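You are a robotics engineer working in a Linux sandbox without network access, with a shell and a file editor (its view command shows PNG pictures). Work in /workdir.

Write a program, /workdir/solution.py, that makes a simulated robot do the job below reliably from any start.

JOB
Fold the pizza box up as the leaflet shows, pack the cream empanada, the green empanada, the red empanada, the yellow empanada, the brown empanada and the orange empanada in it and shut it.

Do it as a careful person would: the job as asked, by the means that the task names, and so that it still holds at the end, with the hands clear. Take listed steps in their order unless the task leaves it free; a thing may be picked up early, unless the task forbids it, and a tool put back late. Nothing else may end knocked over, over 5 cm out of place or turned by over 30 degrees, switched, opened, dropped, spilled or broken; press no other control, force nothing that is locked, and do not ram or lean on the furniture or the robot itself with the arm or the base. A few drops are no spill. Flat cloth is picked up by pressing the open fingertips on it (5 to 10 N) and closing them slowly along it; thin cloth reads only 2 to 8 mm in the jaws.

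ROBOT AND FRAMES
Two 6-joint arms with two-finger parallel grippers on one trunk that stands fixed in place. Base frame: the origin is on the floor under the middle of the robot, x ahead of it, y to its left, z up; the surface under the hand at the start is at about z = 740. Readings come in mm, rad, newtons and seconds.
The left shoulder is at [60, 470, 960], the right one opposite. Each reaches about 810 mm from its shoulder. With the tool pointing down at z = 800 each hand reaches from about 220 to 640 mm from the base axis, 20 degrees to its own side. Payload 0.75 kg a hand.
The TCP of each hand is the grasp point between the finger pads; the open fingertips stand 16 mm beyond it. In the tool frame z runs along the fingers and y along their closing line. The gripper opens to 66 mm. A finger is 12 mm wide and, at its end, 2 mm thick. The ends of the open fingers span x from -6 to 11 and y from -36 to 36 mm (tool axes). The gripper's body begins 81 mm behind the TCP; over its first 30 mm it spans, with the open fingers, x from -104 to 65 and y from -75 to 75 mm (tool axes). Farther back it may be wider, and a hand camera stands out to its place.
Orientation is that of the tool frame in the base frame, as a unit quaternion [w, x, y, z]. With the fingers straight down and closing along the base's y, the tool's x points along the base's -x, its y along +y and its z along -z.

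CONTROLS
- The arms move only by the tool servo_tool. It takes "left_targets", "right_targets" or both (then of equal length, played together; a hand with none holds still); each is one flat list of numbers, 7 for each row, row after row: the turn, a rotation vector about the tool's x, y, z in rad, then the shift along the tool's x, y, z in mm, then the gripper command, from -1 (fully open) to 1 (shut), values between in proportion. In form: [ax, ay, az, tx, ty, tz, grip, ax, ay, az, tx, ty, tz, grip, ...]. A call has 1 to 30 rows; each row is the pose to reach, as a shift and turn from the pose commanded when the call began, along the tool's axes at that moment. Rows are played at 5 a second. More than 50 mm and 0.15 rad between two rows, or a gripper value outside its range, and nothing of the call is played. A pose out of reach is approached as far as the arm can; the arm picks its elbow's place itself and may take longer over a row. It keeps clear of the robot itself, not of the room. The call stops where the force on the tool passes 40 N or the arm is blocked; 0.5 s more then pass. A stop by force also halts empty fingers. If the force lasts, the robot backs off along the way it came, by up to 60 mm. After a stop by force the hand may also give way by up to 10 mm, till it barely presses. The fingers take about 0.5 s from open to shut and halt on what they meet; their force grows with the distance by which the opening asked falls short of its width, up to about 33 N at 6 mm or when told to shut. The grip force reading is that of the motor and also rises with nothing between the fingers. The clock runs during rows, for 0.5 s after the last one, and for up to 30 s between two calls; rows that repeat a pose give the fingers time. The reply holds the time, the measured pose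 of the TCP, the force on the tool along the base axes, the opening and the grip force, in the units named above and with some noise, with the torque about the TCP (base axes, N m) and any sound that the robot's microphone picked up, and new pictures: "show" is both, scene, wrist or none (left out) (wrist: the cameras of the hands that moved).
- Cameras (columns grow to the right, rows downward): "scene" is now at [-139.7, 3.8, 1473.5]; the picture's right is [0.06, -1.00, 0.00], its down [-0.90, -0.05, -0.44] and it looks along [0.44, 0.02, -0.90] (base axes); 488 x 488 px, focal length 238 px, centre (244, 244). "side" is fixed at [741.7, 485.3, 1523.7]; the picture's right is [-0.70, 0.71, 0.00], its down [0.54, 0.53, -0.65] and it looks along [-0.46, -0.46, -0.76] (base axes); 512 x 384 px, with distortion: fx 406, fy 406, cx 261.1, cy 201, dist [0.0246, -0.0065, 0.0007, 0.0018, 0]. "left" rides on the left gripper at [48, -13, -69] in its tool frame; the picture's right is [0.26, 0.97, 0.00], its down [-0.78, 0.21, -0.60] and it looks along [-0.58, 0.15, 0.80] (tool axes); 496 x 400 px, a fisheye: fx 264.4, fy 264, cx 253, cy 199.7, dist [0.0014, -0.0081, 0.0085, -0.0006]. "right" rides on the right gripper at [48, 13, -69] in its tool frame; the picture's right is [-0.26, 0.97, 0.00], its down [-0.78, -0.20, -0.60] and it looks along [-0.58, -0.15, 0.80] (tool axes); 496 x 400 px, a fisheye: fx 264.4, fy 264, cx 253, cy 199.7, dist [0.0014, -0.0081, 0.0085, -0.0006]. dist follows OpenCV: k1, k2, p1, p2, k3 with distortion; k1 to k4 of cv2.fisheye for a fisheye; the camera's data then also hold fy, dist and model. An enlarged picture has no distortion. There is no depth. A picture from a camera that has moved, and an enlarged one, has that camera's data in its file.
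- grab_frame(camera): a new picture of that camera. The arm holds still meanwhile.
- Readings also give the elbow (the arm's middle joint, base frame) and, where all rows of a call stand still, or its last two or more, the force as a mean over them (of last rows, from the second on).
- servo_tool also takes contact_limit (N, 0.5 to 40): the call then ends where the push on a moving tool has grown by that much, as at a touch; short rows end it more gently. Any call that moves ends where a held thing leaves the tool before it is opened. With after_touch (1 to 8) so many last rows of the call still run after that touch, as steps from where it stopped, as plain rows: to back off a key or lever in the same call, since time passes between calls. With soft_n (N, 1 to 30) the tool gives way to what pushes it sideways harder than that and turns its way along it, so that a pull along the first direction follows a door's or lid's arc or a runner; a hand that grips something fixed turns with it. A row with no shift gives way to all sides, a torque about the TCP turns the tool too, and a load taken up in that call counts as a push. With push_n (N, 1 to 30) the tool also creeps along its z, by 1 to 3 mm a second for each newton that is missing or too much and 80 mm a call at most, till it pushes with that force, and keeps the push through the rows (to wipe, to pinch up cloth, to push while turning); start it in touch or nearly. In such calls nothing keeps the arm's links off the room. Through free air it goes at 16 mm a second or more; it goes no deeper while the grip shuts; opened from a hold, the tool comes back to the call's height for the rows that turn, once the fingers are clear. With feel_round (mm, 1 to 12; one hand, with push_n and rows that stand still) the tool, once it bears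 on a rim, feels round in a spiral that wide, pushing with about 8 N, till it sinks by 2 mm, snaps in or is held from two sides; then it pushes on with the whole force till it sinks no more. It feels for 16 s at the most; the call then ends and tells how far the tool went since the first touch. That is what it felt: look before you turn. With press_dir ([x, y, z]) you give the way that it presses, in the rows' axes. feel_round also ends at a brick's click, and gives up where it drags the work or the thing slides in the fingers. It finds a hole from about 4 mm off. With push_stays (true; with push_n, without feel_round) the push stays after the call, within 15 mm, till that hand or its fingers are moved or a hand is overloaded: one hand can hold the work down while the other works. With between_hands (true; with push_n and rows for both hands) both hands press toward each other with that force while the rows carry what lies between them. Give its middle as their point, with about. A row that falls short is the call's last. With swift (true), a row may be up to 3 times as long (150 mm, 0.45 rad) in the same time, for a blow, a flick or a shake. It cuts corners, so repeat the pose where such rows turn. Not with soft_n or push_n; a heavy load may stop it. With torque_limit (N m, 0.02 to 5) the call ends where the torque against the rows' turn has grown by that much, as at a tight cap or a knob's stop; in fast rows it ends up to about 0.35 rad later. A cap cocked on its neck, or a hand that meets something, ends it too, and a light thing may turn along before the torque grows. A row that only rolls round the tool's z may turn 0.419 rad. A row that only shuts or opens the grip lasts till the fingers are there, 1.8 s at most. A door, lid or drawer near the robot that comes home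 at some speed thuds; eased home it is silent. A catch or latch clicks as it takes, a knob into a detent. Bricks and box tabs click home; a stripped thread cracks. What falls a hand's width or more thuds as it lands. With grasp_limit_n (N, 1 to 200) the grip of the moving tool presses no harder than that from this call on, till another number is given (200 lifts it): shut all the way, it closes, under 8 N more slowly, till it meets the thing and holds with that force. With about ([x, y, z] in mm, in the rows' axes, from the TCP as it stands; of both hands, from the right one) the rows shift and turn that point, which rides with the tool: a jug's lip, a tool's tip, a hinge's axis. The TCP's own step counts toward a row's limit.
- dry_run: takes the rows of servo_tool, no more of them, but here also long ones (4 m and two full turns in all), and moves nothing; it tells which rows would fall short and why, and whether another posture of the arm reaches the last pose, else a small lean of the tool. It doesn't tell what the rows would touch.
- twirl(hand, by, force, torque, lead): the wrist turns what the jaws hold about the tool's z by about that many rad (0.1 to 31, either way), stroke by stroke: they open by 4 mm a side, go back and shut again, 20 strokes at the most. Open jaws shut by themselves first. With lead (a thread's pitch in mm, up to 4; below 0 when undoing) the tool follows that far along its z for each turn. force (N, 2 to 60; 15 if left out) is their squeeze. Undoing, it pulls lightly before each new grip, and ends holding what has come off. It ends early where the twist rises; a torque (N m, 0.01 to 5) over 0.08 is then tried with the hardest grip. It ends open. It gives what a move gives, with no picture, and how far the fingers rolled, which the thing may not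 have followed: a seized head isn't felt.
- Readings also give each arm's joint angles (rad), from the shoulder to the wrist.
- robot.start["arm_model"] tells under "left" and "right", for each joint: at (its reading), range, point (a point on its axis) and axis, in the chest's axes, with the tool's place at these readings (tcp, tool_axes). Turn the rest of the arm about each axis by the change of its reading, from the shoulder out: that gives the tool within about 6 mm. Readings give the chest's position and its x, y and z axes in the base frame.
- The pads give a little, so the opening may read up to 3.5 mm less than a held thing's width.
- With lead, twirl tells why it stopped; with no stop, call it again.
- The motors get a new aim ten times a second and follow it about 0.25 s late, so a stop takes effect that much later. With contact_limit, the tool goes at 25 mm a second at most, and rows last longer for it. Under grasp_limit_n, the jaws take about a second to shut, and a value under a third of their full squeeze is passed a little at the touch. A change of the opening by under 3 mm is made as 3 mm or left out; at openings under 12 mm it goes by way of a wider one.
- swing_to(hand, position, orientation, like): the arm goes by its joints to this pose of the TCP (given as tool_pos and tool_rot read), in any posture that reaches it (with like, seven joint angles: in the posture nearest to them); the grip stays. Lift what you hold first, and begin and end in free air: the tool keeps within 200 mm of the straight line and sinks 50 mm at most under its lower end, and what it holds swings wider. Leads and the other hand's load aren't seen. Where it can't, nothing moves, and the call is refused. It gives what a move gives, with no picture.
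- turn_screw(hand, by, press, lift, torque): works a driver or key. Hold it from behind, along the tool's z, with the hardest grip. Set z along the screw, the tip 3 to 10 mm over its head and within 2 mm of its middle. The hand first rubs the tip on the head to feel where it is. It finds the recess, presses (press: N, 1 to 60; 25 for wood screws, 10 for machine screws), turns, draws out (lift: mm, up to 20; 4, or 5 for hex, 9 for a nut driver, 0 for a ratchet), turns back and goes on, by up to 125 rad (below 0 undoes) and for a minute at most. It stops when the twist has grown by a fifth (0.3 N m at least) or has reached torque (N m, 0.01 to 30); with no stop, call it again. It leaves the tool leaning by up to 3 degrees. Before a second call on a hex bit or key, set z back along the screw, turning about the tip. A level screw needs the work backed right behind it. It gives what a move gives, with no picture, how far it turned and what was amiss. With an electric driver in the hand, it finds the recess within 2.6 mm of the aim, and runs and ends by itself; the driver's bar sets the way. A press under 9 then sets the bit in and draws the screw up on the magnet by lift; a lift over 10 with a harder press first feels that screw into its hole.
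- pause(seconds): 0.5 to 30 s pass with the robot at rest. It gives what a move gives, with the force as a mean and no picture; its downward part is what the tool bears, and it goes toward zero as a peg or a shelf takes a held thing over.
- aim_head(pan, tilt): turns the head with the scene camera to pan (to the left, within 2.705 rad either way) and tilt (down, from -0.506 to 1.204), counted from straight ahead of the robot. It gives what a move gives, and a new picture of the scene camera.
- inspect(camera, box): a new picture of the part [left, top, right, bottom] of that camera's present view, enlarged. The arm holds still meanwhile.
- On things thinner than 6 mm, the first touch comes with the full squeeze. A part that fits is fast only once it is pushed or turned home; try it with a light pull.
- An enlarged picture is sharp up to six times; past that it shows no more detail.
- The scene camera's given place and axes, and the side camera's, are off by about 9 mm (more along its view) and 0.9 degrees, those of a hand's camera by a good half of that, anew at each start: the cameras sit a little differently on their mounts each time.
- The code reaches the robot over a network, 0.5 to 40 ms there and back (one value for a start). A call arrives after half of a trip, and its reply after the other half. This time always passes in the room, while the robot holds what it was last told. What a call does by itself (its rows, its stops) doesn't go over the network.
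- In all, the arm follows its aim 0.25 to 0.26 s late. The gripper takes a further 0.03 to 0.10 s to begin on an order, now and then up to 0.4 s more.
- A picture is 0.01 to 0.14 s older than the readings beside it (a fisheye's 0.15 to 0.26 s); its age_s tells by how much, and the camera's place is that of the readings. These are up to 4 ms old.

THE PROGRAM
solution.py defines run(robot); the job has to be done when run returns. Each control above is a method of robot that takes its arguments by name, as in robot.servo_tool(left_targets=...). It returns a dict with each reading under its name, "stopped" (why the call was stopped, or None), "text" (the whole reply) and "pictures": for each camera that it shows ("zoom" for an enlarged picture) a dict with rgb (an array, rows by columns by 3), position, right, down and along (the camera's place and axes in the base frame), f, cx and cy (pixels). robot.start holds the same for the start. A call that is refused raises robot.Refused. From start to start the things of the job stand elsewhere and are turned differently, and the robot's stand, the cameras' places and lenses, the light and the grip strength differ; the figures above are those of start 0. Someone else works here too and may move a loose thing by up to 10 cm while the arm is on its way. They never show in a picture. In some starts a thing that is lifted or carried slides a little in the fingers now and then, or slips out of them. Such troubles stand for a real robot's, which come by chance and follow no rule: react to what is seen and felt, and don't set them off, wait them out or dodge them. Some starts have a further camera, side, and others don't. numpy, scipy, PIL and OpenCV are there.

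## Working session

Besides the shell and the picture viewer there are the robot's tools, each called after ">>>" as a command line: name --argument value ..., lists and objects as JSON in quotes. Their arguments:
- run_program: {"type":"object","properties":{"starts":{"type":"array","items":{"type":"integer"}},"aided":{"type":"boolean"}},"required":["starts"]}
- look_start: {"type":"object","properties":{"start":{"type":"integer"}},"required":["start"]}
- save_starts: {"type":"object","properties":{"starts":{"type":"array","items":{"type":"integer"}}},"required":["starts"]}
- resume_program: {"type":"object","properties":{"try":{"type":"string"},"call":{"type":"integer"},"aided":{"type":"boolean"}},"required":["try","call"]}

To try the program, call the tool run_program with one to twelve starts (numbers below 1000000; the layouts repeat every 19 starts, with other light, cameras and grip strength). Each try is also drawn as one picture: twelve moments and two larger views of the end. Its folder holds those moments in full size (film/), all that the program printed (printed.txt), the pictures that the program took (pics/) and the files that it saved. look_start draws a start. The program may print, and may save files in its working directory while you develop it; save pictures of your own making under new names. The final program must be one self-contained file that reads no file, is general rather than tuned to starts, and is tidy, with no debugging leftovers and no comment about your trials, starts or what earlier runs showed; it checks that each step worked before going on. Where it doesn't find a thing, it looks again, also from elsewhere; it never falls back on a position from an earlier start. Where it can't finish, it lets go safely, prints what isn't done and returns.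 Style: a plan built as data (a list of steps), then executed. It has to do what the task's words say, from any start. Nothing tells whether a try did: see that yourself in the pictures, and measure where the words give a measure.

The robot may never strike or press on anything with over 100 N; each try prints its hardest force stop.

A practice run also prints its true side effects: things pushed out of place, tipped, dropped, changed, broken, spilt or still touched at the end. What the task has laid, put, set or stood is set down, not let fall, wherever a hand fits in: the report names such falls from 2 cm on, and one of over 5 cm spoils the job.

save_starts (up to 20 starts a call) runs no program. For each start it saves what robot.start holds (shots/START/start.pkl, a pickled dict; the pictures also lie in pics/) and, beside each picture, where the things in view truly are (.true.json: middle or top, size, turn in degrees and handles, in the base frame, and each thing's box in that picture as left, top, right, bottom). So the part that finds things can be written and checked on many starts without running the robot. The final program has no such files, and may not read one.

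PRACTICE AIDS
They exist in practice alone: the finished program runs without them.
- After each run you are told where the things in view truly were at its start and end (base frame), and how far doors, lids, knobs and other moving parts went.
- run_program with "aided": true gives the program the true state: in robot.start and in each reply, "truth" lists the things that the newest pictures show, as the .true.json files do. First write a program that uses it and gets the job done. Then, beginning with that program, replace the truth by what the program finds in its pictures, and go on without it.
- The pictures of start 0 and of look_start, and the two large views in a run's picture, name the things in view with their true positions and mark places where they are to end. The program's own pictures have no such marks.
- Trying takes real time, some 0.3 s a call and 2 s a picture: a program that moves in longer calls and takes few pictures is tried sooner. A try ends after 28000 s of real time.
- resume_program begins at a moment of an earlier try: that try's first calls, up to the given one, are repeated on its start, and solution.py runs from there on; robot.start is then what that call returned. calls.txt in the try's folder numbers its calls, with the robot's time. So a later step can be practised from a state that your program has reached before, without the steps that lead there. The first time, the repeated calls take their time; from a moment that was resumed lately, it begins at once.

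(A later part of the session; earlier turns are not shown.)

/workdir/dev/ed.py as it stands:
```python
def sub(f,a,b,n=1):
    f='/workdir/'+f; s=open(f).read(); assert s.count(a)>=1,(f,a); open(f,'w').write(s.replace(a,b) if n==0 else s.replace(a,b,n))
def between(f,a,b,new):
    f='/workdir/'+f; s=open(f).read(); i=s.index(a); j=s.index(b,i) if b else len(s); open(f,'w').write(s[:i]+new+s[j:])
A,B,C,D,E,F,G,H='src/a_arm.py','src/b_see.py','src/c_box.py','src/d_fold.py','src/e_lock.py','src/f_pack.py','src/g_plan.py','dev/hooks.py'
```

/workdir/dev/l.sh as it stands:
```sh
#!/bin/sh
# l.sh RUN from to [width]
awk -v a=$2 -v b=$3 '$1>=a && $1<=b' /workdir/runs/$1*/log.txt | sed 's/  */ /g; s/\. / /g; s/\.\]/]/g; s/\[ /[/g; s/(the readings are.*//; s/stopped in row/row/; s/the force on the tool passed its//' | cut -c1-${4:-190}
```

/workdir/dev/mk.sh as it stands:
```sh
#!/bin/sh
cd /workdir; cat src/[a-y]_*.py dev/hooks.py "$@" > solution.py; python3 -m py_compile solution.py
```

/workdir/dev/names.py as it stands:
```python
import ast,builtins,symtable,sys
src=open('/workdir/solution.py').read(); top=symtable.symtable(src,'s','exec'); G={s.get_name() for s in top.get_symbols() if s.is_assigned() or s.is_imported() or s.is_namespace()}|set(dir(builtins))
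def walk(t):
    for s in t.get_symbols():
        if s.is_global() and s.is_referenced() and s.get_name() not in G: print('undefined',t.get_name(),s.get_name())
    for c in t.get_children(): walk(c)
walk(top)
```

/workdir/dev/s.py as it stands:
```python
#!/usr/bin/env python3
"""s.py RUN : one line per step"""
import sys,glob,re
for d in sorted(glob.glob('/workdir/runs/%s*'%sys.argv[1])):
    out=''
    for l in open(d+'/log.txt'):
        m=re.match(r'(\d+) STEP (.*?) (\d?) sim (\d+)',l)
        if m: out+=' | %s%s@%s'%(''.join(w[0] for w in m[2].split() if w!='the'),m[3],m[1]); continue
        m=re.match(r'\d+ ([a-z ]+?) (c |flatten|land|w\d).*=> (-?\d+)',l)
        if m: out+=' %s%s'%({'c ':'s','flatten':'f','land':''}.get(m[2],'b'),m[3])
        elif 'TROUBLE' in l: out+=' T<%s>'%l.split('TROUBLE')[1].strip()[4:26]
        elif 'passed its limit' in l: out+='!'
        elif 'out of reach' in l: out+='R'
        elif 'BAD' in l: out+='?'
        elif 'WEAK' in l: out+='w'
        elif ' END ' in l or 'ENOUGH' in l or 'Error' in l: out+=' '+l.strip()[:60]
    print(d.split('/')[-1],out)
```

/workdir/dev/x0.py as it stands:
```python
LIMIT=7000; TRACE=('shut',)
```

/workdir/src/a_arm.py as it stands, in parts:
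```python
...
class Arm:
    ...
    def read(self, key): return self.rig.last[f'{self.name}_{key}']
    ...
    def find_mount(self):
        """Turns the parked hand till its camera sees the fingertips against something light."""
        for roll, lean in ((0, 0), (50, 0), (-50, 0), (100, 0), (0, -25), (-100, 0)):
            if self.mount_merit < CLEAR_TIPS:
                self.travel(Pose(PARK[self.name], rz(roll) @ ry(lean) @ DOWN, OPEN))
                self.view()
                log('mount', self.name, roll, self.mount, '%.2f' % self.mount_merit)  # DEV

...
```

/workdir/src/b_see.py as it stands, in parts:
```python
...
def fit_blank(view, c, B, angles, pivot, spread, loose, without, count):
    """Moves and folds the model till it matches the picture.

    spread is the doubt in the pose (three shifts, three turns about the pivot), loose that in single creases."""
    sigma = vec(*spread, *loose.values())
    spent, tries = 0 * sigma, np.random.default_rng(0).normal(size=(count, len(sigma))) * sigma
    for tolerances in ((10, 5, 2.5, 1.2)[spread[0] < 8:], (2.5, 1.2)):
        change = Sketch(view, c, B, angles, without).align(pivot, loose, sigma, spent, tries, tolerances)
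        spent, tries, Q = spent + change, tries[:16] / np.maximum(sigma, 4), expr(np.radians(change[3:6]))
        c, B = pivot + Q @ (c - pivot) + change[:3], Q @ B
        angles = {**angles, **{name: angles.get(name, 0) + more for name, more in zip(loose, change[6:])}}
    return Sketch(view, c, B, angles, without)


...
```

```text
truly, at the start (base frame, mm): pizza box middle [383.0, -314.0, 741.0], turned 170.0 degrees; empanada middle [460.0, 176.0, 754.0], turned 135.0 degrees; pizza box inside top [383.0, -316.0, 743.0], turned 170.0 degrees; empanada middle [524.0, 101.0, 754.0], turned 125.0 degrees; empanada middle [401.0, 126.0, 754.0], turned 128.0 degrees; empanada middle [465.0, 50.0, 754.0], turned 138.0 degrees; empanada middle [341.0, 75.0, 754.0], turned 136.0 degrees; empanada middle [405.0, 0.0, 754.0], turned 127.0 degrees; pizza box front wall middle [405.0, -185.0, 741.0], turned to -0.0 degrees (shut 90.0, open 0.0); pizza box wall top middle [410.0, -158.0, 741.0], turned to 0.0 degrees (shut 90.0, open 0.0); pizza box left side middle [507.0, -336.0, 741.0], turned to 0.0 degrees (shut 90.0, open 0.0); pizza box inner wall middle [414.0, -132.0, 741.0], turned to 0.0 degrees (shut 90.0, open 0.0); pizza box right side middle [259.0, -293.0, 741.0], turned to 0.0 degrees (shut 90.0, open 0.0); pizza box left front ear middle [529.0, -205.0, 741.0], turned to -0.0 degrees (shut 90.0, open 0.0); pizza box right front ear middle [282.0, -162.0, 741.0], turned to -0.0 degrees (shut 90.0, open 0.0); pizza box back wall middle [361.0, -443.0, 741.0], turned to -0.0 degrees (shut 90.0, open 0.0)
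truly, at the end (base frame, mm): pizza box middle [383.0, -314.0, 741.0], turned 170.0 degrees; empanada middle [460.0, 176.0, 754.0], turned 135.0 degrees; pizza box inside top [383.0, -316.0, 743.0], turned 170.0 degrees; empanada middle [524.0, 101.0, 754.0], turned 125.0 degrees; empanada middle [401.0, 126.0, 754.0], turned 128.0 degrees; empanada middle [465.0, 50.0, 754.0], turned 138.0 degrees; empanada middle [341.0, 75.0, 754.0], turned 136.0 degrees; empanada middle [405.0, 0.0, 754.0], turned 127.0 degrees; pizza box back wall middle [361.0, -443.0, 741.0], turned to -0.0 degrees (shut 90.0, open 0.0); pizza box right back ear middle [237.0, -421.0, 741.0], turned to 0.0 degrees (shut 90.0, open 0.0); pizza box right side middle [259.0, -293.0, 741.0], turned to 0.0 degrees (shut 90.0, open 0.0); pizza box lid middle [339.0, -567.0, 741.0], turned to 0.0 degrees (shut 90.0, open 0.0); pizza box left back ear middle [484.0, -464.0, 741.0], turned to 0.0 degrees (shut 90.0, open 0.0); pizza box right lid wing middle [224.0, -550.0, 741.0], turned to 0.0 degrees (shut 90.0, open 0.0); pizza box left side middle [507.0, -336.0, 741.0], turned to 0.0 degrees (shut 90.0, open 0.0); pizza box front wall middle [405.0, -185.0, 741.0], turned to -0.0 degrees (shut 90.0, open 0.0)
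truly, parts that move: pizza box front wall turns from 90 (shut) to 0 (open) degrees: -0 at the start, -0 to -0 on the way, -0 at the end; pizza box wall top turns from 90 (shut) to 0 (open) degrees: 0 at the start, 0 to 0 on the way, 0 at the end; pizza box left side turns from 90 (shut) to 0 (open) degrees: 0 at the start, 0 to 0 on the way, 0 at the end; pizza box inner wall turns from 90 (shut) to 0 (open) degrees: 0 at the start, 0 to 0 on the way, 0 at the end; pizza box right side turns from 90 (shut) to 0 (open) degrees: 0 at the start, 0 to 0 on the way, 0 at the end; pizza box left front ear turns from 90 (shut) to 0 (open) degrees: -0 at the start, -0 to -0 on the way, -0 at the end; pizza box right front ear turns from 90 (shut) to 0 (open) degrees: -0 at the start, -0 to -0 on the way, -0 at the end; pizza box back wall turns from 90 (shut) to 0 (open) degrees: -0 at the start, -0 to -0 on the way, -0 at the end
CRASH r: slice indices must be integers or None or have an __index__ method
0 troubles

start 57: the program ran to its end; ended at 20 s after 18 calls; force stops 0; side effects: none; picture: runs/139_start57/film.png
truly, at the start (base frame, mm): pizza box middle [362.0, -110.0, 741.0], turned 172.0 degrees; empanada middle [316.0, 323.0, 754.0], turned -170.0 degrees; pizza box inside top [362.0, -112.0, 743.0], turned 172.0 degrees; empanada middle [414.0, 334.0, 754.0], turned -180.0 degrees; empanada middle [324.0, 246.0, 754.0], turned -177.0 degrees; empanada middle [422.0, 256.0, 754.0], turned -167.0 degrees; empanada middle [332.0, 168.0, 754.0], turned -169.0 degrees; empanada middle [430.0, 178.0, 754.0], turned -178.0 degrees; pizza box front wall middle [380.0, 19.0, 741.0], turned to -0.0 degrees (shut 90.0, open 0.0);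 pizza box wall top middle [384.0, 47.0, 741.0], turned to 0.0 degrees (shut 90.0, open 0.0); pizza box inner wall middle [388.0, 73.0, 741.0], turned to 0.0 degrees (shut 90.0, open 0.0); pizza box right front ear middle [256.0, 39.0, 741.0], turned to -0.0 degrees (shut 90.0, open 0.0); baking sheet middle [373.0, 252.0, 744.0], turned -174.0 degrees; pizza box right side middle [238.0, -92.0, 741.0], turned to 0.0 degrees (shut 90.0, open 0.0); pizza box left front ear middle [505.0, 3.0, 741.0], turned to -0.0 degrees (shut 90.0, open 0.0); pizza box left side middle [486.0, -128.0, 741.0], turned to 0.0 degrees (shut 90.0, open 0.0)
truly, at the end (base frame, mm): pizza box middle [362.0, -110.0, 741.0], turned 172.0 degrees; empanada middle [316.0, 323.0, 754.0], turned -170.0 degrees; pizza box inside top [362.0, -112.0, 743.0], turned 172.0 degrees; empanada middle [414.0, 334.0, 754.0], turned -180.0 degrees; empanada middle [324.0, 246.0, 754.0], turned -177.0 degrees; empanada middle [422.0, 256.0, 754.0], turned -167.0 degrees; empanada middle [332.0, 168.0, 754.0], turned -169.0 degrees; empanada middle [430.0, 178.0, 754.0], turned -178.0 degrees; pizza box back wall middle [344.0, -239.0, 741.0], turned to -0.0 degrees (shut 90.0, open 0.0); pizza box right back ear middle [219.0, -221.0, 741.0], turned to 0.0 degrees (shut 90.0, open 0.0); pizza box right side middle [238.0, -92.0, 741.0], turned to 0.0 degrees (shut 90.0, open 0.0); pizza box left back ear middle [468.0, -257.0, 741.0], turned to 0.0 degrees (shut 90.0, open 0.0); pizza box lid middle [326.0, -364.0, 741.0], turned to 0.0 degrees (shut 90.0, open 0.0); pizza box left side middle [486.0, -128.0, 741.0], turned to 0.0 degrees (shut 90.0, open 0.0); pizza box right lid wing middle [211.0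, -351.0, 741.0], turned to 0.0 degrees (shut 90.0, open 0.0); pizza box front wall middle [380.0, 19.0, 741.0], turned to -0.0 degrees (shut 90.0, open 0.0)
truly, parts that move: pizza box front wall turns from 90 (shut) to 0 (open) degrees: -0 at the start, -0 to -0 on the way, -0 at the end; pizza box wall top turns from 90 (shut) to 0 (open) degrees: 0 at the start, 0 to 0 on the way, 0 at the end; pizza box inner wall turns from 90 (shut) to 0 (open) degrees: 0 at the start, 0 to 0 on the way, 0 at the end; pizza box right front ear turns from 90 (shut) to 0 (open) degrees: -0 at the start, -0 to -0 on the way, -0 at the end; pizza box right side turns from 90 (shut) to 0 (open) degrees: 0 at the start, 0 to 0 on the way, 0 at the end; pizza box left front ear turns from 90 (shut) to 0 (open) degrees: -0 at the start, -0 to -0 on the way, -0 at the end; pizza box left side turns from 90 (shut) to 0 (open) degrees: 0 at the start, 0 to 0 on the way, 0 at the end; pizza box back wall turns from 90 (shut) to 0 (open) degrees: -0 at the start, -0 to -0 on the way, -0 at the end
CRASH r: slice indices must be integers or None or have an __index__ method
0 troubles

start 61: the program ran to its end; ended at 20 s after 18 calls; force stops 0; side effects: none; picture: runs/139_start61/film.png
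truly, at the start (base frame, mm): pizza box middle [359.0, -200.0, 741.0], turned 179.0 degrees; empanada middle [427.0, 194.0, 754.0], turned -91.0 degrees; pizza box inside top [359.0, -201.0, 743.0], turned 179.0 degrees; empanada middle [436.0, 292.0, 754.0], turned -101.0 degrees; empanada middle [505.0, 187.0, 754.0], turned -98.0 degrees; empanada middle [514.0, 285.0, 754.0], turned -88.0 degrees; empanada middle [582.0, 180.0, 754.0], turned -90.0 degrees; empanada middle [592.0, 278.0, 754.0], turned -99.0 degrees; baking sheet middle [508.0, 236.0, 744.0], turned -95.0 degrees; pizza box right front ear middle [234.0, -66.0, 741.0], turned to -0.0 degrees (shut 90.0, open 0.0); pizza box front wall middle [360.0, -69.0, 741.0], turned to -0.0 degrees (shut 90.0, open 0.0); pizza box wall top middle [360.0, -42.0, 741.0], turned to 0.0 degrees (shut 90.0, open 0.0); pizza box inner wall middle [360.0, -15.0, 741.0], turned to 0.0 degrees (shut 90.0, open 0.0); pizza box right side middle [233.0, -199.0, 741.0], turned to 0.0 degrees (shut 90.0, open 0.0); pizza box left front ear middle [485.0, -68.0, 741.0], turned to -0.0 degrees (shut 90.0, open 0.0); pizza box left side middle [484.0, -201.0, 741.0], turned to 0.0 degrees (shut 90.0, open 0.0)
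truly, at the end (base frame, mm): pizza box middle [359.0, -200.0, 741.0], turned 179.0 degrees; empanada middle [427.0, 194.0, 754.0], turned -91.0 degrees; pizza box inside top [359.0, -201.0, 743.0], turned 179.0 degrees; empanada middle [436.0, 292.0, 754.0], turned -101.0 degrees; empanada middle [505.0, 187.0, 754.0], turned -98.0 degrees; empanada middle [514.0, 285.0, 754.0], turned -88.0 degrees; empanada middle [582.0, 180.0, 754.0], turned -90.0 degrees; empanada middle [592.0, 278.0, 754.0], turned -99.0 degrees; pizza box back wall middle [357.0, -330.0, 741.0], turned to -0.0 degrees (shut 90.0, open 0.0); pizza box right back ear middle [232.0, -329.0, 741.0], turned to 0.0 degrees (shut 90.0, open 0.0); pizza box right side middle [233.0, -199.0, 741.0], turned to 0.0 degrees (shut 90.0, open 0.0); pizza box left back ear middle [483.0, -331.0, 741.0], turned to 0.0 degrees (shut 90.0, open 0.0); pizza box lid middle [356.0, -456.0, 741.0], turned to 0.0 degrees (shut 90.0, open 0.0); pizza box left side middle [484.0, -201.0, 741.0], turned to 0.0 degrees (shut 90.0, open 0.0); pizza box right lid wing middle [240.0, -458.0, 741.0], turned to 0.0 degrees (shut 90.0, open 0.0); pizza box left lid wing middle [472.0, -460.0, 741.0], turned to 0.0 degrees (shut 90.0, open 0.0)
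truly, parts that move: pizza box right front ear turns from 90 (shut) to 0 (open) degrees: -0 at the start, -0 to -0 on the way, -0 at the end; pizza box front wall turns from 90 (shut) to 0 (open) degrees: -0 at the start, -0 to -0 on the way, -0 at the end; pizza box wall top turns from 90 (shut) to 0 (open) degrees: 0 at the start, 0 to 0 on the way, 0 at the end; pizza box inner wall turns from 90 (shut) to 0 (open) degrees: 0 at the start, 0 to 0 on the way, 0 at the end; pizza box right side turns from 90 (shut) to 0 (open) degrees: 0 at the start, 0 to 0 on the way, 0 at the end; pizza box left front ear turns from 90 (shut) to 0 (open) degrees: -0 at the start, -0 to -0 on the way, -0 at the end; pizza box left side turns from 90 (shut) to 0 (open) degrees: 0 at the start, 0 to 0 on the way, 0 at the end; pizza box lid flap turns from 90 (shut) to 0 (open) degrees: 0 at the start, 0 to 0 on the way, 0 at the end
CRASH r: slice indices must be integers or None or have an __index__ method
0 troubles

start 64: the program ran to its end; ended at 21 s after 19 calls; force stops 0; side effects: none; picture: runs/139_start64/film.png
truly, at the start (base frame, mm): pizza box middle [482.0, -235.0, 741.0], turned -160.0 degrees; empanada middle [377.0, 183.0, 754.0], turned -141.0 degrees; pizza box inside top [483.0, -237.0, 743.0], turned -160.0 degrees; empanada middle [458.0, 239.0, 754.0], turned -151.0 degrees; empanada middle [421.0, 119.0, 754.0], turned -148.0 degrees; empanada middle [503.0, 175.0, 754.0], turned -138.0 degrees; empanada middle [466.0, 55.0, 754.0], turned -140.0 degrees; empanada middle [547.0, 111.0, 754.0], turned -149.0 degrees; baking sheet middle [461.0, 148.0, 744.0], turned -145.0 degrees; pizza box right front ear middle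 [318.0, -155.0, 741.0], turned to -0.0 degrees (shut 90.0, open 0.0); pizza box wall top middle [427.0, -87.0, 741.0], turned to 0.0 degrees (shut 90.0, open 0.0); pizza box inner wall middle [418.0, -62.0, 741.0], turned to 0.0 degrees (shut 90.0, open 0.0); pizza box front wall middle [437.0, -113.0, 741.0], turned to -0.0 degrees (shut 90.0, open 0.0); pizza box right side middle [364.0, -279.0, 741.0], turned to 0.0 degrees (shut 90.0, open 0.0); pizza box left front ear middle [554.0, -68.0, 741.0], turned to -0.0 degrees (shut 90.0, open 0.0); pizza box left side middle [600.0, -192.0, 741.0], turned to 0.0 degrees (shut 90.0, open 0.0)
truly, at the end (base frame, mm): pizza box middle [482.0, -235.0, 741.0], turned -160.0 degrees; empanada middle [377.0, 183.0, 754.0], turned -141.0 degrees; pizza box inside top [483.0, -237.0, 743.0], turned -160.0 degrees; empanada middle [458.0, 239.0, 754.0], turned -151.0 degrees; empanada middle [421.0, 119.0, 754.0], turned -148.0 degrees; empanada middle [503.0, 175.0, 754.0], turned -138.0 degrees; empanada middle [466.0, 55.0, 754.0], turned -140.0 degrees; empanada middle [547.0, 111.0, 754.0], turned -149.0 degrees; pizza box back wall middle [527.0, -358.0, 741.0], turned to -0.0 degrees (shut 90.0, open 0.0); pizza box right back ear middle [410.0, -401.0, 741.0], turned to 0.0 degrees (shut 90.0, open 0.0); pizza box right side middle [364.0, -279.0, 741.0], turned to 0.0 degrees (shut 90.0, open 0.0); pizza box left back ear middle [645.0, -314.0, 741.0], turned to 0.0 degrees (shut 90.0, open 0.0); pizza box lid middle [571.0, -476.0, 741.0], turned to 0.0 degrees (shut 90.0, open 0.0); pizza box left side middle [600.0, -192.0, 741.0], turned to 0.0 degrees (shut 90.0, open 0.0); pizza box right lid wing middle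 [463.0, -519.0, 741.0], turned to 0.0 degrees (shut 90.0, open 0.0); pizza box front wall middle [437.0, -113.0, 741.0], turned to -0.0 degrees (shut 90.0, open 0.0)
truly, parts that move: pizza box right front ear turns from 90 (shut) to 0 (open) degrees: -0 at the start, -0 to -0 on the way, -0 at the end; pizza box wall top turns from 90 (shut) to 0 (open) degrees: 0 at the start, 0 to 0 on the way, 0 at the end; pizza box inner wall turns from 90 (shut) to 0 (open) degrees: 0 at the start, 0 to 0 on the way, 0 at the end; pizza box front wall turns from 90 (shut) to 0 (open) degrees: -0 at the start, -0 to -0 on the way, -0 at the end; pizza box right side turns from 90 (shut) to 0 (open) degrees: 0 at the start, 0 to 0 on the way, 0 at the end; pizza box left front ear turns from 90 (shut) to 0 (open) degrees: -0 at the start, -0 to -0 on the way, -0 at the end; pizza box left side turns from 90 (shut) to 0 (open) degrees: 0 at the start, 0 to 0 on the way, 0 at the end; pizza box right lid wing turns from 90 (shut) to 0 (open) degrees: 0 at the start, 0 to 0 on the way, 0 at the end
CRASH r: slice indices must be integers or None or have an __index__ method
0 troubles

start 65: the program ran to its end; ended at 38 s after 35 calls; force stops 0; side effects: none; picture: runs/139_start65/film.png
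truly, at the start (base frame, mm): pizza box middle [410.0, -341.0, 742.0], turned 173.0 degrees; empanada middle [356.0, 41.0, 756.0], turned -160.0 degrees; pizza box inside top [410.0, -343.0, 743.0], turned 173.0 degrees; empanada middle [451.0, 69.0, 755.0], turned -170.0 degrees; empanada middle [378.0, -34.0, 756.0], turned -167.0 degrees; empanada middle [473.0, -6.0, 756.0], turned -157.0 degrees; empanada middle [400.0, -109.0, 757.0], turned -159.0 degrees; empanada middle [494.0, -81.0, 757.0], turned -168.0 degrees; pizza box front wall middle [426.0, -211.0, 742.0], turned to 0.0 degrees (shut 90.0, open 0.0); pizza box wall top middle [429.0, -184.0, 742.0], turned to -0.0 degrees (shut 90.0, open 0.0); pizza box right front ear middle [301.0, -195.0, 742.0], turned to -0.0 degrees (shut 90.0, open 0.0); pizza box right side middle [285.0, -326.0, 742.0], turned to 0.0 degrees (shut 90.0, open 0.0); pizza box inner wall middle [432.0, -157.0, 742.0], turned to -0.0 degrees (shut 90.0, open 0.0); baking sheet middle [425.0, -19.0, 746.0], turned -164.0 degrees; pizza box left front ear middle [550.0, -224.0, 742.0], turned to -0.0 degrees (shut 90.0, open 0.0); pizza box left side middle [535.0, -356.0, 742.0], turned to -0.0 degrees (shut 90.0, open 0.0)
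truly, at the end (base frame, mm): pizza box middle [410.0, -341.0, 742.0], turned 173.0 degrees; empanada middle [356.0, 41.0, 756.0], turned -160.0 degrees; pizza box inside top [410.0, -343.0, 743.0], turned 173.0 degrees; empanada middle [451.0, 69.0, 755.0], turned -170.0 degrees; empanada middle [378.0, -34.0, 756.0], turned -167.0 degrees; empanada middle [473.0, -6.0, 756.0], turned -157.0 degrees; empanada middle [400.0, -109.0, 757.0], turned -159.0 degrees; empanada middle [494.0, -81.0, 757.0], turned -168.0 degrees; pizza box back wall middle [395.0, -471.0, 742.0], turned to 0.0 degrees (shut 90.0, open 0.0); pizza box right back ear middle [270.0, -456.0, 741.0], turned to 0.0 degrees (shut 90.0, open 0.0); pizza box right side middle [285.0, -326.0, 742.0], turned to 0.0 degrees (shut 90.0, open 0.0); pizza box lid middle [380.0, -596.0, 742.0], turned to 0.0 degrees (shut 90.0, open 0.0); pizza box left back ear middle [520.0, -485.0, 742.0], turned to 0.0 degrees (shut 90.0, open 0.0); pizza box right lid wing middle [265.0, -585.0, 741.0], turned to 0.0 degrees (shut 90.0, open 0.0); pizza box left side middle [535.0, -356.0, 742.0], turned to -0.0 degrees (shut 90.0, open 0.0); pizza box front wall middle [426.0, -211.0, 742.0], turned to 0.0 degrees (shut 90.0, open 0.0)
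truly, parts that move: pizza box front wall turns from 90 (shut) to 0 (open) degrees: 0 at the start, 0 to 0 on the way, 0 at the end; pizza box wall top turns from 90 (shut) to 0 (open) degrees: -0 at the start, -0 to -0 on the way, -0 at the end; pizza box right front ear turns from 90 (shut) to 0 (open) degrees: -0 at the start, -0 to -0 on the way, -0 at the end; pizza box right side turns from 90 (shut) to 0 (open) degrees: 0 at the start, 0 to 0 on the way, 0 at the end; pizza box inner wall turns from 90 (shut) to 0 (open) degrees: -0 at the start, -0 to -0 on the way, -0 at the end; pizza box left front ear turns from 90 (shut) to 0 (open) degrees: -0 at the start, -0 to -0 on the way, -0 at the end; pizza box left side turns from 90 (shut) to 0 (open) degrees: -0 at the start, -0 to -0 on the way, -0 at the end; pizza box back wall turns from 90 (shut) to 0 (open) degrees: 0 at the start, 0 to 0 on the way, 0 at the end
CRASH r: slice indices must be integers or None or have an __index__ method
0 troubles

start 73: the program ran to its end; ended at 17 s after 16 calls; force stops 0; side effects: none; picture: runs/139_start73/film.png
truly, at the start (base frame, mm): pizza box middle [378.0, -296.0, 741.0], turned 151.0 degrees; empanada middle [421.0, 47.0, 754.0], turned 6.0 degrees; pizza box inside top [377.0, -298.0, 743.0], turned 151.0 degrees; empanada middle [323.0, 44.0, 754.0], turned -4.0 degrees; empanada middle [419.0, 125.0, 754.0], turned -1.0 degrees; empanada middle [320.0, 122.0, 754.0], turned 9.0 degrees; empanada middle [416.0, 203.0, 754.0], turned 7.0 degrees; empanada middle [318.0, 200.0, 754.0], turned -2.0 degrees; baking sheet middle [370.0, 122.0, 744.0], turned 2.0 degrees; pizza box front wall middle [441.0, -182.0, 741.0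], turned to -0.0 degrees (shut 90.0, open 0.0); pizza box right front ear middle [332.0, -120.0, 741.0], turned to -0.0 degrees (shut 90.0, open 0.0); pizza box wall top middle [454.0, -158.0, 741.0], turned to 0.0 degrees (shut 90.0, open 0.0); pizza box inner wall middle [467.0, -134.0, 741.0], turned to 0.0 degrees (shut 90.0, open 0.0); pizza box right side middle [268.0, -236.0, 741.0], turned to 0.0 degrees (shut 90.0, open 0.0); pizza box left front ear middle [552.0, -241.0, 741.0], turned to -0.0 degrees (shut 90.0, open 0.0); pizza box left side middle [488.0, -357.0, 741.0], turned to 0.0 degrees (shut 90.0, open 0.0)
truly, at the end (base frame, mm): pizza box middle [378.0, -296.0, 741.0], turned 151.0 degrees; empanada middle [421.0, 47.0, 754.0], turned 6.0 degrees; pizza box inside top [377.0, -298.0, 743.0], turned 151.0 degrees; empanada middle [323.0, 44.0, 754.0], turned -4.0 degrees; empanada middle [419.0, 125.0, 754.0], turned -1.0 degrees; empanada middle [320.0, 122.0, 754.0], turned 9.0 degrees; empanada middle [416.0, 203.0, 754.0], turned 7.0 degrees; empanada middle [318.0, 200.0, 754.0], turned -2.0 degrees; pizza box right back ear middle [206.0, -350.0, 741.0], turned to 0.0 degrees (shut 90.0, open 0.0); pizza box back wall middle [315.0, -411.0, 741.0], turned to -0.0 degrees (shut 90.0, open 0.0); pizza box right side middle [268.0, -236.0, 741.0], turned to 0.0 degrees (shut 90.0, open 0.0); pizza box right lid wing middle [152.0, -468.0, 741.0], turned to 0.0 degrees (shut 90.0, open 0.0); pizza box lid middle [255.0, -521.0, 741.0], turned to 0.0 degrees (shut 90.0, open 0.0); pizza box left back ear middle [425.0, -471.0, 741.0], turned to 0.0 degrees (shut 90.0, open 0.0); pizza box left side middle [488.0, -357.0, 741.0], turned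 to 0.0 degrees (shut 90.0, open 0.0); pizza box front wall middle [441.0, -182.0, 741.0], turned to -0.0 degrees (shut 90.0, open 0.0)
truly, parts that move: pizza box front wall turns from 90 (shut) to 0 (open) degrees: -0 at the start, -0 to -0 on the way, -0 at the end; pizza box right front ear turns from 90 (shut) to 0 (open) degrees: -0 at the start, -0 to -0 on the way, -0 at the end; pizza box wall top turns from 90 (shut) to 0 (open) degrees: 0 at the start, 0 to 0 on the way, 0 at the end; pizza box inner wall turns from 90 (shut) to 0 (open) degrees: 0 at the start, 0 to 0 on the way, 0 at the end; pizza box right side turns from 90 (shut) to 0 (open) degrees: 0 at the start, 0 to 0 on the way, 0 at the end; pizza box left front ear turns from 90 (shut) to 0 (open) degrees: -0 at the start, -0 to -0 on the way, -0 at the end; pizza box left side turns from 90 (shut) to 0 (open) degrees: 0 at the start, 0 to 0 on the way, 0 at the end; pizza box back wall turns from 90 (shut) to 0 (open) degrees: -0 at the start, -0 to -0 on the way, -0 at the end
CRASH r: slice indices must be integers or None or have an __index__ method
0 troubles
```

```bash
cd /workdir; cat > tmp/e.py <<'EOF'
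exec(open('dev/ed.py').read())
sub(B,"[spread[0] < 8:]","[int(spread[0] < 8):]")
EOF
python3 tmp/e.py; grep -h mount runs/139_*/log.txt | awk '{printf "%s:%s ", $4,$NF}'; sh dev/mk.sh dev/x0.py; python3 dev/names.py
```

```text
0:0.32 50:0.52 0:0.24 50:0.41 -50:0.41 100:0.41 0:0.51 0:0.26 50:0.37 -50:0.37 100:0.37 0:0.50 0:0.59 0:0.36 50:0.55 0:0.53 0:0.41 50:0.41 -50:0.41 100:0.41 0:0.53 0:0.30 50:0.59 0:0.20 50:0.54 0:0.32 50:0.48 0:0.30 50:0.37 -50:0.37 100:0.37 0:0.37 -100:0.37 0:0.54 
```

```bash
cd /workdir; cat > tmp/e.py <<'EOF'
exec(open('dev/ed.py').read())
sub(A,"((0, 0), (50, 0), (-50, 0), (100, 0), (0, -25), (-100, 0))","((50, 0), (0, -25), (0, 0), (50, -25), (-50, 0))")
EOF
python3 tmp/e.py; sh dev/mk.sh dev/x0.py
```

```text
(no output)
```

>>> run_program --starts '[65,73]' --aided true

```text
start 65: the program ran to its end; ended at 1035 s after 728 calls; force stops 0; side effects: none; picture: runs/140_start65/film.png
truly, at the start (base frame, mm): pizza box middle [410.0, -341.0, 742.0], turned 173.0 degrees; empanada middle [356.0, 41.0, 756.0], turned -160.0 degrees; pizza box inside top [410.0, -343.0, 743.0], turned 173.0 degrees; empanada middle [451.0, 69.0, 755.0], turned -170.0 degrees; empanada middle [378.0, -34.0, 756.0], turned -167.0 degrees; empanada middle [473.0, -6.0, 756.0], turned -157.0 degrees; empanada middle [400.0, -109.0, 757.0], turned -159.0 degrees; empanada middle [494.0, -81.0, 757.0], turned -168.0 degrees; pizza box front wall middle [426.0, -211.0, 742.0], turned to 0.0 degrees (shut 90.0, open 0.0); pizza box wall top middle [429.0, -184.0, 742.0], turned to -0.0 degrees (shut 90.0, open 0.0); pizza box right front ear middle [301.0, -195.0, 742.0], turned to -0.0 degrees (shut 90.0, open 0.0);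 pizza box right side middle [285.0, -326.0, 742.0], turned to 0.0 degrees (shut 90.0, open 0.0); pizza box inner wall middle [432.0, -157.0, 742.0], turned to -0.0 degrees (shut 90.0, open 0.0); baking sheet middle [425.0, -19.0, 746.0], turned -164.0 degrees; pizza box left front ear middle [550.0, -224.0, 742.0], turned to -0.0 degrees (shut 90.0, open 0.0); pizza box left side middle [535.0, -356.0, 742.0], turned to -0.0 degrees (shut 90.0, open 0.0)
truly, at the end (base frame, mm): pizza box middle [349.0, -353.0, 742.0], turned -168.0 degrees; empanada middle [357.0, 39.0, 754.0], turned -159.0 degrees; pizza box inside top [349.0, -354.0, 743.0], turned -168.0 degrees; empanada middle [451.0, 68.0, 754.0], turned -169.0 degrees; empanada middle [380.0, -35.0, 754.0], turned -166.0 degrees; empanada middle [474.0, -6.0, 754.0], turned -156.0 degrees; empanada middle [403.0, -109.0, 754.0], turned -158.0 degrees; empanada middle [497.0, -80.0, 754.0], turned -167.0 degrees; pizza box right lid wing middle [287.0, -630.0, 742.0], turned to 0.0 degrees (shut 90.0, open 0.0); pizza box right back ear middle [292.0, -479.0, 770.0], turned to 70.7 degrees (shut 90.0, open 0.0); pizza box lid middle [400.0, -604.0, 741.0], turned to 0.0 degrees (shut 90.0, open 0.0); pizza box back wall middle [375.0, -481.0, 741.0], turned to -0.0 degrees (shut 90.0, open 0.0); pizza box lid flap middle [425.0, -722.0, 742.0], turned to 0.1 degrees (shut 90.0, open 0.0); pizza box left back ear middle [452.0, -447.0, 770.0], turned to 69.3 degrees (shut 90.0, open 0.0); right succulent trough middle [585.0, 485.0, 798.0], turned -90.0 degrees; pizza box left lid wing middle [515.0, -584.0, 742.0], turned to 0.1 degrees (shut 90.0, open 0.0)
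truly, parts that move: pizza box front wall turns from 90 (shut) to 0 (open) degrees: 0 at the start, -5.4 to 40.3 on the way, 16.3 at the end; pizza box wall top turns from 90 (shut) to 0 (open) degrees: -0 at the start, -0.1 to 17.8 on the way, 5.8 at the end; pizza box right front ear turns from 90 (shut) to 0 (open) degrees: -0 at the start, -16.1 to 124.8 on the way, 74.4 at the end; pizza box right side turns from 90 (shut) to 0 (open) degrees: 0 at the start, -0.1 to 141.3 on the way, 78 at the end; pizza box inner wall turns from 90 (shut) to 0 (open) degrees: -0 at the start, -0 to 131 on the way, 76.5 at the end; pizza box left front ear turns from 90 (shut) to 0 (open) degrees: -0 at the start, -33.4 to 135.1 on the way, 68.5 at the end; pizza box left side turns from 90 (shut) to 0 (open) degrees: -0 at the start, -0.1 to 148.2 on the way, 77.3 at the end; pizza box back wall turns from 90 (shut) to 0 (open) degrees: 0 at the start, -7.5 to 4.3 on the way, -0 at the end
Stopped, because the front wall does not stay up. Not done: raise the front wall; roll the
5 troubles

start 73: the program ran to its end; ended at 1633 s after 1133 calls; force stops 4, the hardest at 50 N; side effects: none; picture: runs/140_start73/film.png
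truly, at the start (base frame, mm): pizza box middle [378.0, -296.0, 741.0], turned 151.0 degrees; empanada middle [421.0, 47.0, 754.0], turned 6.0 degrees; pizza box inside top [377.0, -298.0, 743.0], turned 151.0 degrees; empanada middle [323.0, 44.0, 754.0], turned -4.0 degrees; empanada middle [419.0, 125.0, 754.0], turned -1.0 degrees; empanada middle [320.0, 122.0, 754.0], turned 9.0 degrees; empanada middle [416.0, 203.0, 754.0], turned 7.0 degrees; empanada middle [318.0, 200.0, 754.0], turned -2.0 degrees; baking sheet middle [370.0, 122.0, 744.0], turned 2.0 degrees; pizza box front wall middle [441.0, -182.0, 741.0], turned to -0.0 degrees (shut 90.0, open 0.0); pizza box right front ear middle [332.0, -120.0, 741.0], turned to -0.0 degrees (shut 90.0, open 0.0); pizza box wall top middle [454.0, -158.0, 741.0], turned to 0.0 degrees (shut 90.0, open 0.0); pizza box inner wall middle [467.0, -134.0, 741.0], turned to 0.0 degrees (shut 90.0, open 0.0); pizza box right side middle [268.0, -236.0, 741.0], turned to 0.0 degrees (shut 90.0, open 0.0); pizza box left front ear middle [552.0, -241.0, 741.0], turned to -0.0 degrees (shut 90.0, open 0.0); pizza box left side middle [488.0, -357.0, 741.0], turned to 0.0 degrees (shut 90.0, open 0.0)
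truly, at the end (base frame, mm): pizza box middle [359.0, -550.0, 742.0], turned 171.0 degrees; empanada middle [421.0, 47.0, 754.0], turned 6.0 degrees; pizza box inside top [359.0, -552.0, 743.0], turned 171.0 degrees; empanada middle [323.0, 44.0, 754.0], turned -4.0 degrees; empanada middle [419.0, 125.0, 754.0], turned -1.0 degrees; empanada middle [320.0, 122.0, 754.0], turned 9.0 degrees; empanada middle [416.0, 203.0, 754.0], turned 7.0 degrees; empanada middle [318.0, 200.0, 754.0], turned -2.0 degrees; pizza box right back ear middle [266.0, -647.0, 768.0], turned to 75.5 degrees (shut 90.0, open 0.0); pizza box right side middle [256.0, -535.0, 766.0], turned to 84.8 degrees (shut 90.0, open 0.0); pizza box left back ear middle [424.0, -675.0, 770.0], turned to 67.2 degrees (shut 90.0, open 0.0); pizza box back wall middle [340.0, -679.0, 742.0], turned to 0.0 degrees (shut 90.0, open 0.0); pizza box left side middle [465.0, -566.0, 765.0], turned to 77.1 degrees (shut 90.0, open 0.0); pizza box right front ear middle [300.0, -425.0, 768.0], turned to 66.5 degrees (shut 90.0, open 0.0); pizza box lid middle [321.0, -803.0, 742.0], turned to -0.0 degrees (shut 90.0, open 0.0); pizza box right lid wing middle [206.0, -790.0, 742.0], turned to 0.1 degrees (shut 90.0, open 0.0)
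truly, parts that move: pizza box front wall turns from 90 (shut) to 0 (open) degrees: -0 at the start, -4.9 to 2.3 on the way, -0 at the end; pizza box right front ear turns from 90 (shut) to 0 (open) degrees: -0 at the start, -69.4 to 133.8 on the way, 66.5 at the end; pizza box wall top turns from 90 (shut) to 0 (open) degrees: 0 at the start, -0.2 to 11 on the way, 0.2 at the end; pizza box inner wall turns from 90 (shut) to 0 (open) degrees: 0 at the start, -0.4 to 11.7 on the way, -0.2 at the end; pizza box right side turns from 90 (shut) to 0 (open) degrees: 0 at the start, -0.1 to 158 on the way, 84.8 at the end; pizza box left front ear turns from 90 (shut) to 0 (open) degrees: -0 at the start, -15.5 to 140.4 on the way, 69.7 at the end; pizza box left side turns from 90 (shut) to 0 (open) degrees: 0 at the start, 0 to 141.8 on the way, 77.1 at the end; pizza box back wall turns from 90 (shut) to 0 (open) degrees: -0 at the start, -4.8 to 8.4 on the way, 0 at the end
Stopped, because the inner does not stay up. Not done: crease the inner wall; raise the fr
4 troubles
```

```bash
cd /workdir; python3 dev/s.py 140; grep -E "^[0-9]+ inner" runs/140_start73/log.txt | head -8 | cut -c1-190; grep -h -E "^[0-9]+ inner" runs/138_start{52,39,42}/log.txt | cut -c1-170 | head -8; a=$(grep "STEP raise the front" runs/140_start65/log.txt | head -1 | cut -d' ' -f1); sh dev/l.sh 140_start65 $a 800 150 | grep -v -E "track|look r"
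```

```text
140_start65  | fb@2 | dbcos@25 T<sheet still lies on th> | dbcos1@57 | lfbe@92 s14 | sfs@123 s27 | rfs@151 s25 s37 f65 f84 | lnfe@244 s14 | sns@287 s27 | rns@316 s30 f61 f71 f83 | tnfei@397 74 | tnbei@419RRRR 72 | tfbei@441 71 | tffei@461 68 | ciw@481 s20 s31 f81 | rfw@564R T<hands press too hard a> | rfw1@600R T<hands press too hard a> | rfw2@631R T<hands press too hard a> | rfw3@673R T<front wall does not st> 728 END sim 1035 real 1536 [349 -353 12 t0] fs=77 ns=78 fron
140_start73  | fb@2 | dbcos@19 | lfbe@19 s13 | sfs@61 s23 | rfs@88 s17 s24! s33 f67 f84 | lnfe@211 s14 | sns@240! s16! s30 | rns@295 s32 f68 f80 f90 | tnfei@381? 67 | tnbei@427 77 | tfbei@464 70 | tffei@484 71 | ciw@504 s1 s1 s0 s0 s1 s1 T<inner does not stay up> | ciw1@654 s1 s0 s1! s1 s1 s0 T<inner does not stay up> | ciw2@810 s0 s0 s1 s0 s0 s1 T<inner does not stay up> | ciw3@959 s1 s1 s1 s1 s0 s1 T<inner does not stay up> 1133 END sim 1633 real 2365 [359 -550 -9 t0] fs=77 ns=85 ffe
532 inner c -2.2:0.91 w64 g11 F0,23 |4 w-2 g13 F10,29 |10 w-2 g13 F14,31 |19 w-3 g15 F14,31 |30 w-20 g0 F8,26 => 1 [404 -560 -11 t0] fs=77 ns=85 ffe=71 nfe=67 fbe=68' nbe=76'
555 inner c -2.2:0.77 w65 g9 F2,22 |4 w-1 g13 F13,27 |10 w-2 g14 F16,31 |19 w-19 g0 F9,28 => 1 [405 -552 -9 t0] fs=77 ns=85 ffe=71 nfe=67 fbe=68' nbe=76
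579 inner c -1.5:0.98 w65 g9 F3,21 |4 w-1 g13 F11,31 |10 w-2 g16 F15,29 |19 w-19 g0 F9,26 => 0 [401 -572 -10 t0] fs=77 ns=85 ffe=71 nfe=67 fbe=68' nbe=76
603 inner c -2.2:0.49 w64 g10 F1,20 |4 w-2 g13 F12,28 |10 w-3 g13 F15,31 |19 w-3 g14 F15,32 |30 w-18 g0 F9,26 => 0 [399 -598 -10 t0] fs=77 ns=85 ffe=70 nfe=67 fbe=68' nbe=76
629 inner c -1.5:0.84 w65 g9 F1,20 |4 w-1 g14 F11,27 |10 w-2 g15 F14,32 |19 w-19 g0 F9,27 => 1 [401 -562 -9 t0] fs=77 ns=85 ffe=70 nfe=67 fbe=68' nbe=76
654 inner c -1.5:0.73 w65 g10 F0,19 |4 w-1 g12 F12,24 |10 w-2 g14 F15,31 |19 w-19 g0 F10,26 => 1 [400 -552 -8 t0] fs=77 ns=85 ffe=70 nfe=67 fbe=68' nbe=76
686 inner c -2.2:0.53 w65 g10 F1,17 |4 w-1 g12 F12,26 |10 w-3 g15 F15,31 |19 w-3 g14 F14,31 |30 w-17 g0 F9,26 => 1 [393 -593 -8 t0] fs=77 ns=85 ffe=70 nfe=67 fbe=68' nbe=76'
712 inner c -1.5:1.14 w64 g11 F1,18 |4 w-2 g13 F11,26 |10 w-3 g14 F13,30 |19 w-20 g0 F9,26 => 0 [391 -581 -9 t0] fs=77 ns=85 ffe=70 nfe=67 fbe=68' nbe=76
448 inner c -3.6:1.13 w65 g11 F5,20 |4 w-1 g13 F13,25 |10 w-1 g12 F16,34 |19 w-1 g13 F15,30 |30 w-18 g0 F9,23 => 1 [424 -379 3 t0] fs=84 ns=81 ffe=68 nfe=75 fbe=69' nbe=7
470 inner c -3.6:1.17 w65 g10 F5,15 |4 w-1 g13 F14,24 |10 w-1 g14 F16,31 |19 w-0 g14 F14,30 |30 w-16 g0 F8,25 => 1 [420 -388 2 t0] fs=84 ns=81 ffe=68 nfe=75 fbe=69' nbe=7
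492 inner c -4.3:0.70 w65 g10 F5,17 |4 w-1 g14 F13,24 |10 w-1 g13 F17,31 |19 w-1 g14 F14,30 |30 w-14 g0 F9,25 => 2 [419 -383 1 t0] fs=84 ns=81 ffe=68 nfe=75 fbe=69' nbe=7
515 inner c -4.3:0.88 w65 g10 F3,22 |4 w-1 g13 F14,29 |10 w-2 g13 F15,30 |19 w-1 g14 F14,29 |30 w0 g10 F13,30 |44 w-0 g10 F12,34 => 20 [424 -385 -1 t0] fs=84 ns=81 inner=
540 inner c -3.6:0.96 w64 g8 F5,16 |4 w-4 g12 F13,27 |10 w-5 g13 F12,26 |19 w-5 g13 F12,29 |30 w-6 g9 F11,25 |44 w-5 g10 F9,32 => 36 [424 -380 -1 t0] fs=84 ns=81 inner=38
557 inner flatten to 135 d20 w14/14 g0 F 7,15 8,15 8,16 7,23 10,20 => 73 [428 -381 2 t0] fs=84 ns=81 inner=73 ffe=68 nfe=75 fbe=69' nbe=77
502 inner c -2.9:0.50 w65 g9 F3,24 |4 w-1 g12 F14,28 |10 w-1 g14 F17,31 |19 w-1 g15 F15,29 |30 w0 g9 F8,31 |44 w-1 g9 F8,24 => 18 [409 -275 9 t0] fs=83 ns=82 inner=18 ffe
526 inner c -2.2:1.00 w66 g9 F5,20 |4 w-1 g11 F15,28 |10 w-1 g12 F13,28 |19 w-4 g12 F13,25 |30 w-4 g8 F8,28 |44 w-12 g0 F6,22 => 41 [411 -281 9 t0] fs=83 ns=82 inner=40 f
564 measure inner 81/76
564 inner flatten to 135 d18 w13/13 g0 F 7,16 6,16 9,18 7,19 9,21 => 81 [365 -402 9 t0] fs=83 ns=78 top=6 inner=76 ffe=68 nfe=75 fbe=69' nbe=71
564 STEP raise the front wall sim 816 real 1217 [365 -402 9 t0] fs=83 ns=78 top=6 inner=76 ffe=68 nfe=75 fbe=69 nbe=71
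576 arranged [349.3 -351 9.7] strain 9.1 crowd 0.0
596 look left 0.57 [5.2 7.5 -7.9] [2.7 -5.4 -5.5]
598 ! left hand out of reach, approached as far as the arm can: row 7 (row 7: joint 2 at its end (1 is at the shoulder); short by 11.0 mm and 0.017 ra
598 TROUBLE the hands press too hard at the front wall
600 STEP raise the front wall 1 sim 863 real 1284 [351 -358 9 t0] fs=83 ns=78 top=5 inner=76 ffe=68 nfe=74 fbe=69 nbe=71
607 measure front 3/1 inner 75/? ffe 66/68 nfe 73/74
607 arranged [349.4 -360.6 9.9] strain 11.2 crowd 0.0
612 measure front 2/1 inner 78/76 ffe 66/68 nfe 72/74
627 look left 0.59 [4.7 6.5 -7.7] [2 -5.3 -6 ]
629 ! left hand out of reach, approached as far as the arm can: row 5 (row 5: joint 2 at its end (1 is at the shoulder); short by 10.0 mm and 0.017 ra
629 TROUBLE the hands press too hard at the front wall
631 STEP raise the front wall 2 sim 906 real 1349 [350 -365 9 t0] fs=83 ns=78 top=5 inner=76 ffe=68 nfe=74 fbe=69 nbe=71
638 measure front 0/1 inner 80/? ffe 66/68 nfe 73/74
643 measure front 1/1 inner 78/76 ffe 66/68 nfe 73/74
650 arranged [346.9 -350.3 10.3] strain 8.5 crowd 0.0
669 look left 0.58 [4.7 6.3 -8.3] [2 -5.4 -6 ]
671 ! left hand out of reach, approached as far as the arm can: row 7 (row 7: joint 2 at its end (1 is at the shoulder); short by 7.0 mm and 0.0 rad)
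671 TROUBLE the hands press too hard at the front wall
673 STEP raise the front wall 3 sim 961 real 1434 [347 -360 11 t0] fs=83 ns=78 top=5 inner=76 ffe=68 nfe=74 fbe=69 nbe=71
680 measure front 2/1 inner 78/? ffe 66/68 nfe 73/74
685 measure front 2/1 inner 78/76 ffe 67/68 nfe 73/74
692 arranged [347.8 -348.8 12.1] strain 7.9 crowd 0.1
711 look left 0.59 [4.2 6.2 -8.6] [2.1 -5.5 -5.8]
715 ! left hand out of reach, approached as far as the arm can: row 6 (row 6: joint 2 at its end (1 is at the shoulder); short by 5.0 mm and 0.0 rad)
723 measure front 14/16 inner 86/76 ffe 66/68 nfe 73/74
723 TROUBLE the front wall does not stay up
723 Stopped, because the front wall does not stay up Not done: raise the front wall; roll the front wall over; tuck the far back ear in; tuck the near
728 END sim 1035 real 1536 [349 -353 12 t0] fs=77 ns=78 front=16 top=6 inner=76 ffe=68 nfe=74 fbe=69 nbe=71
```

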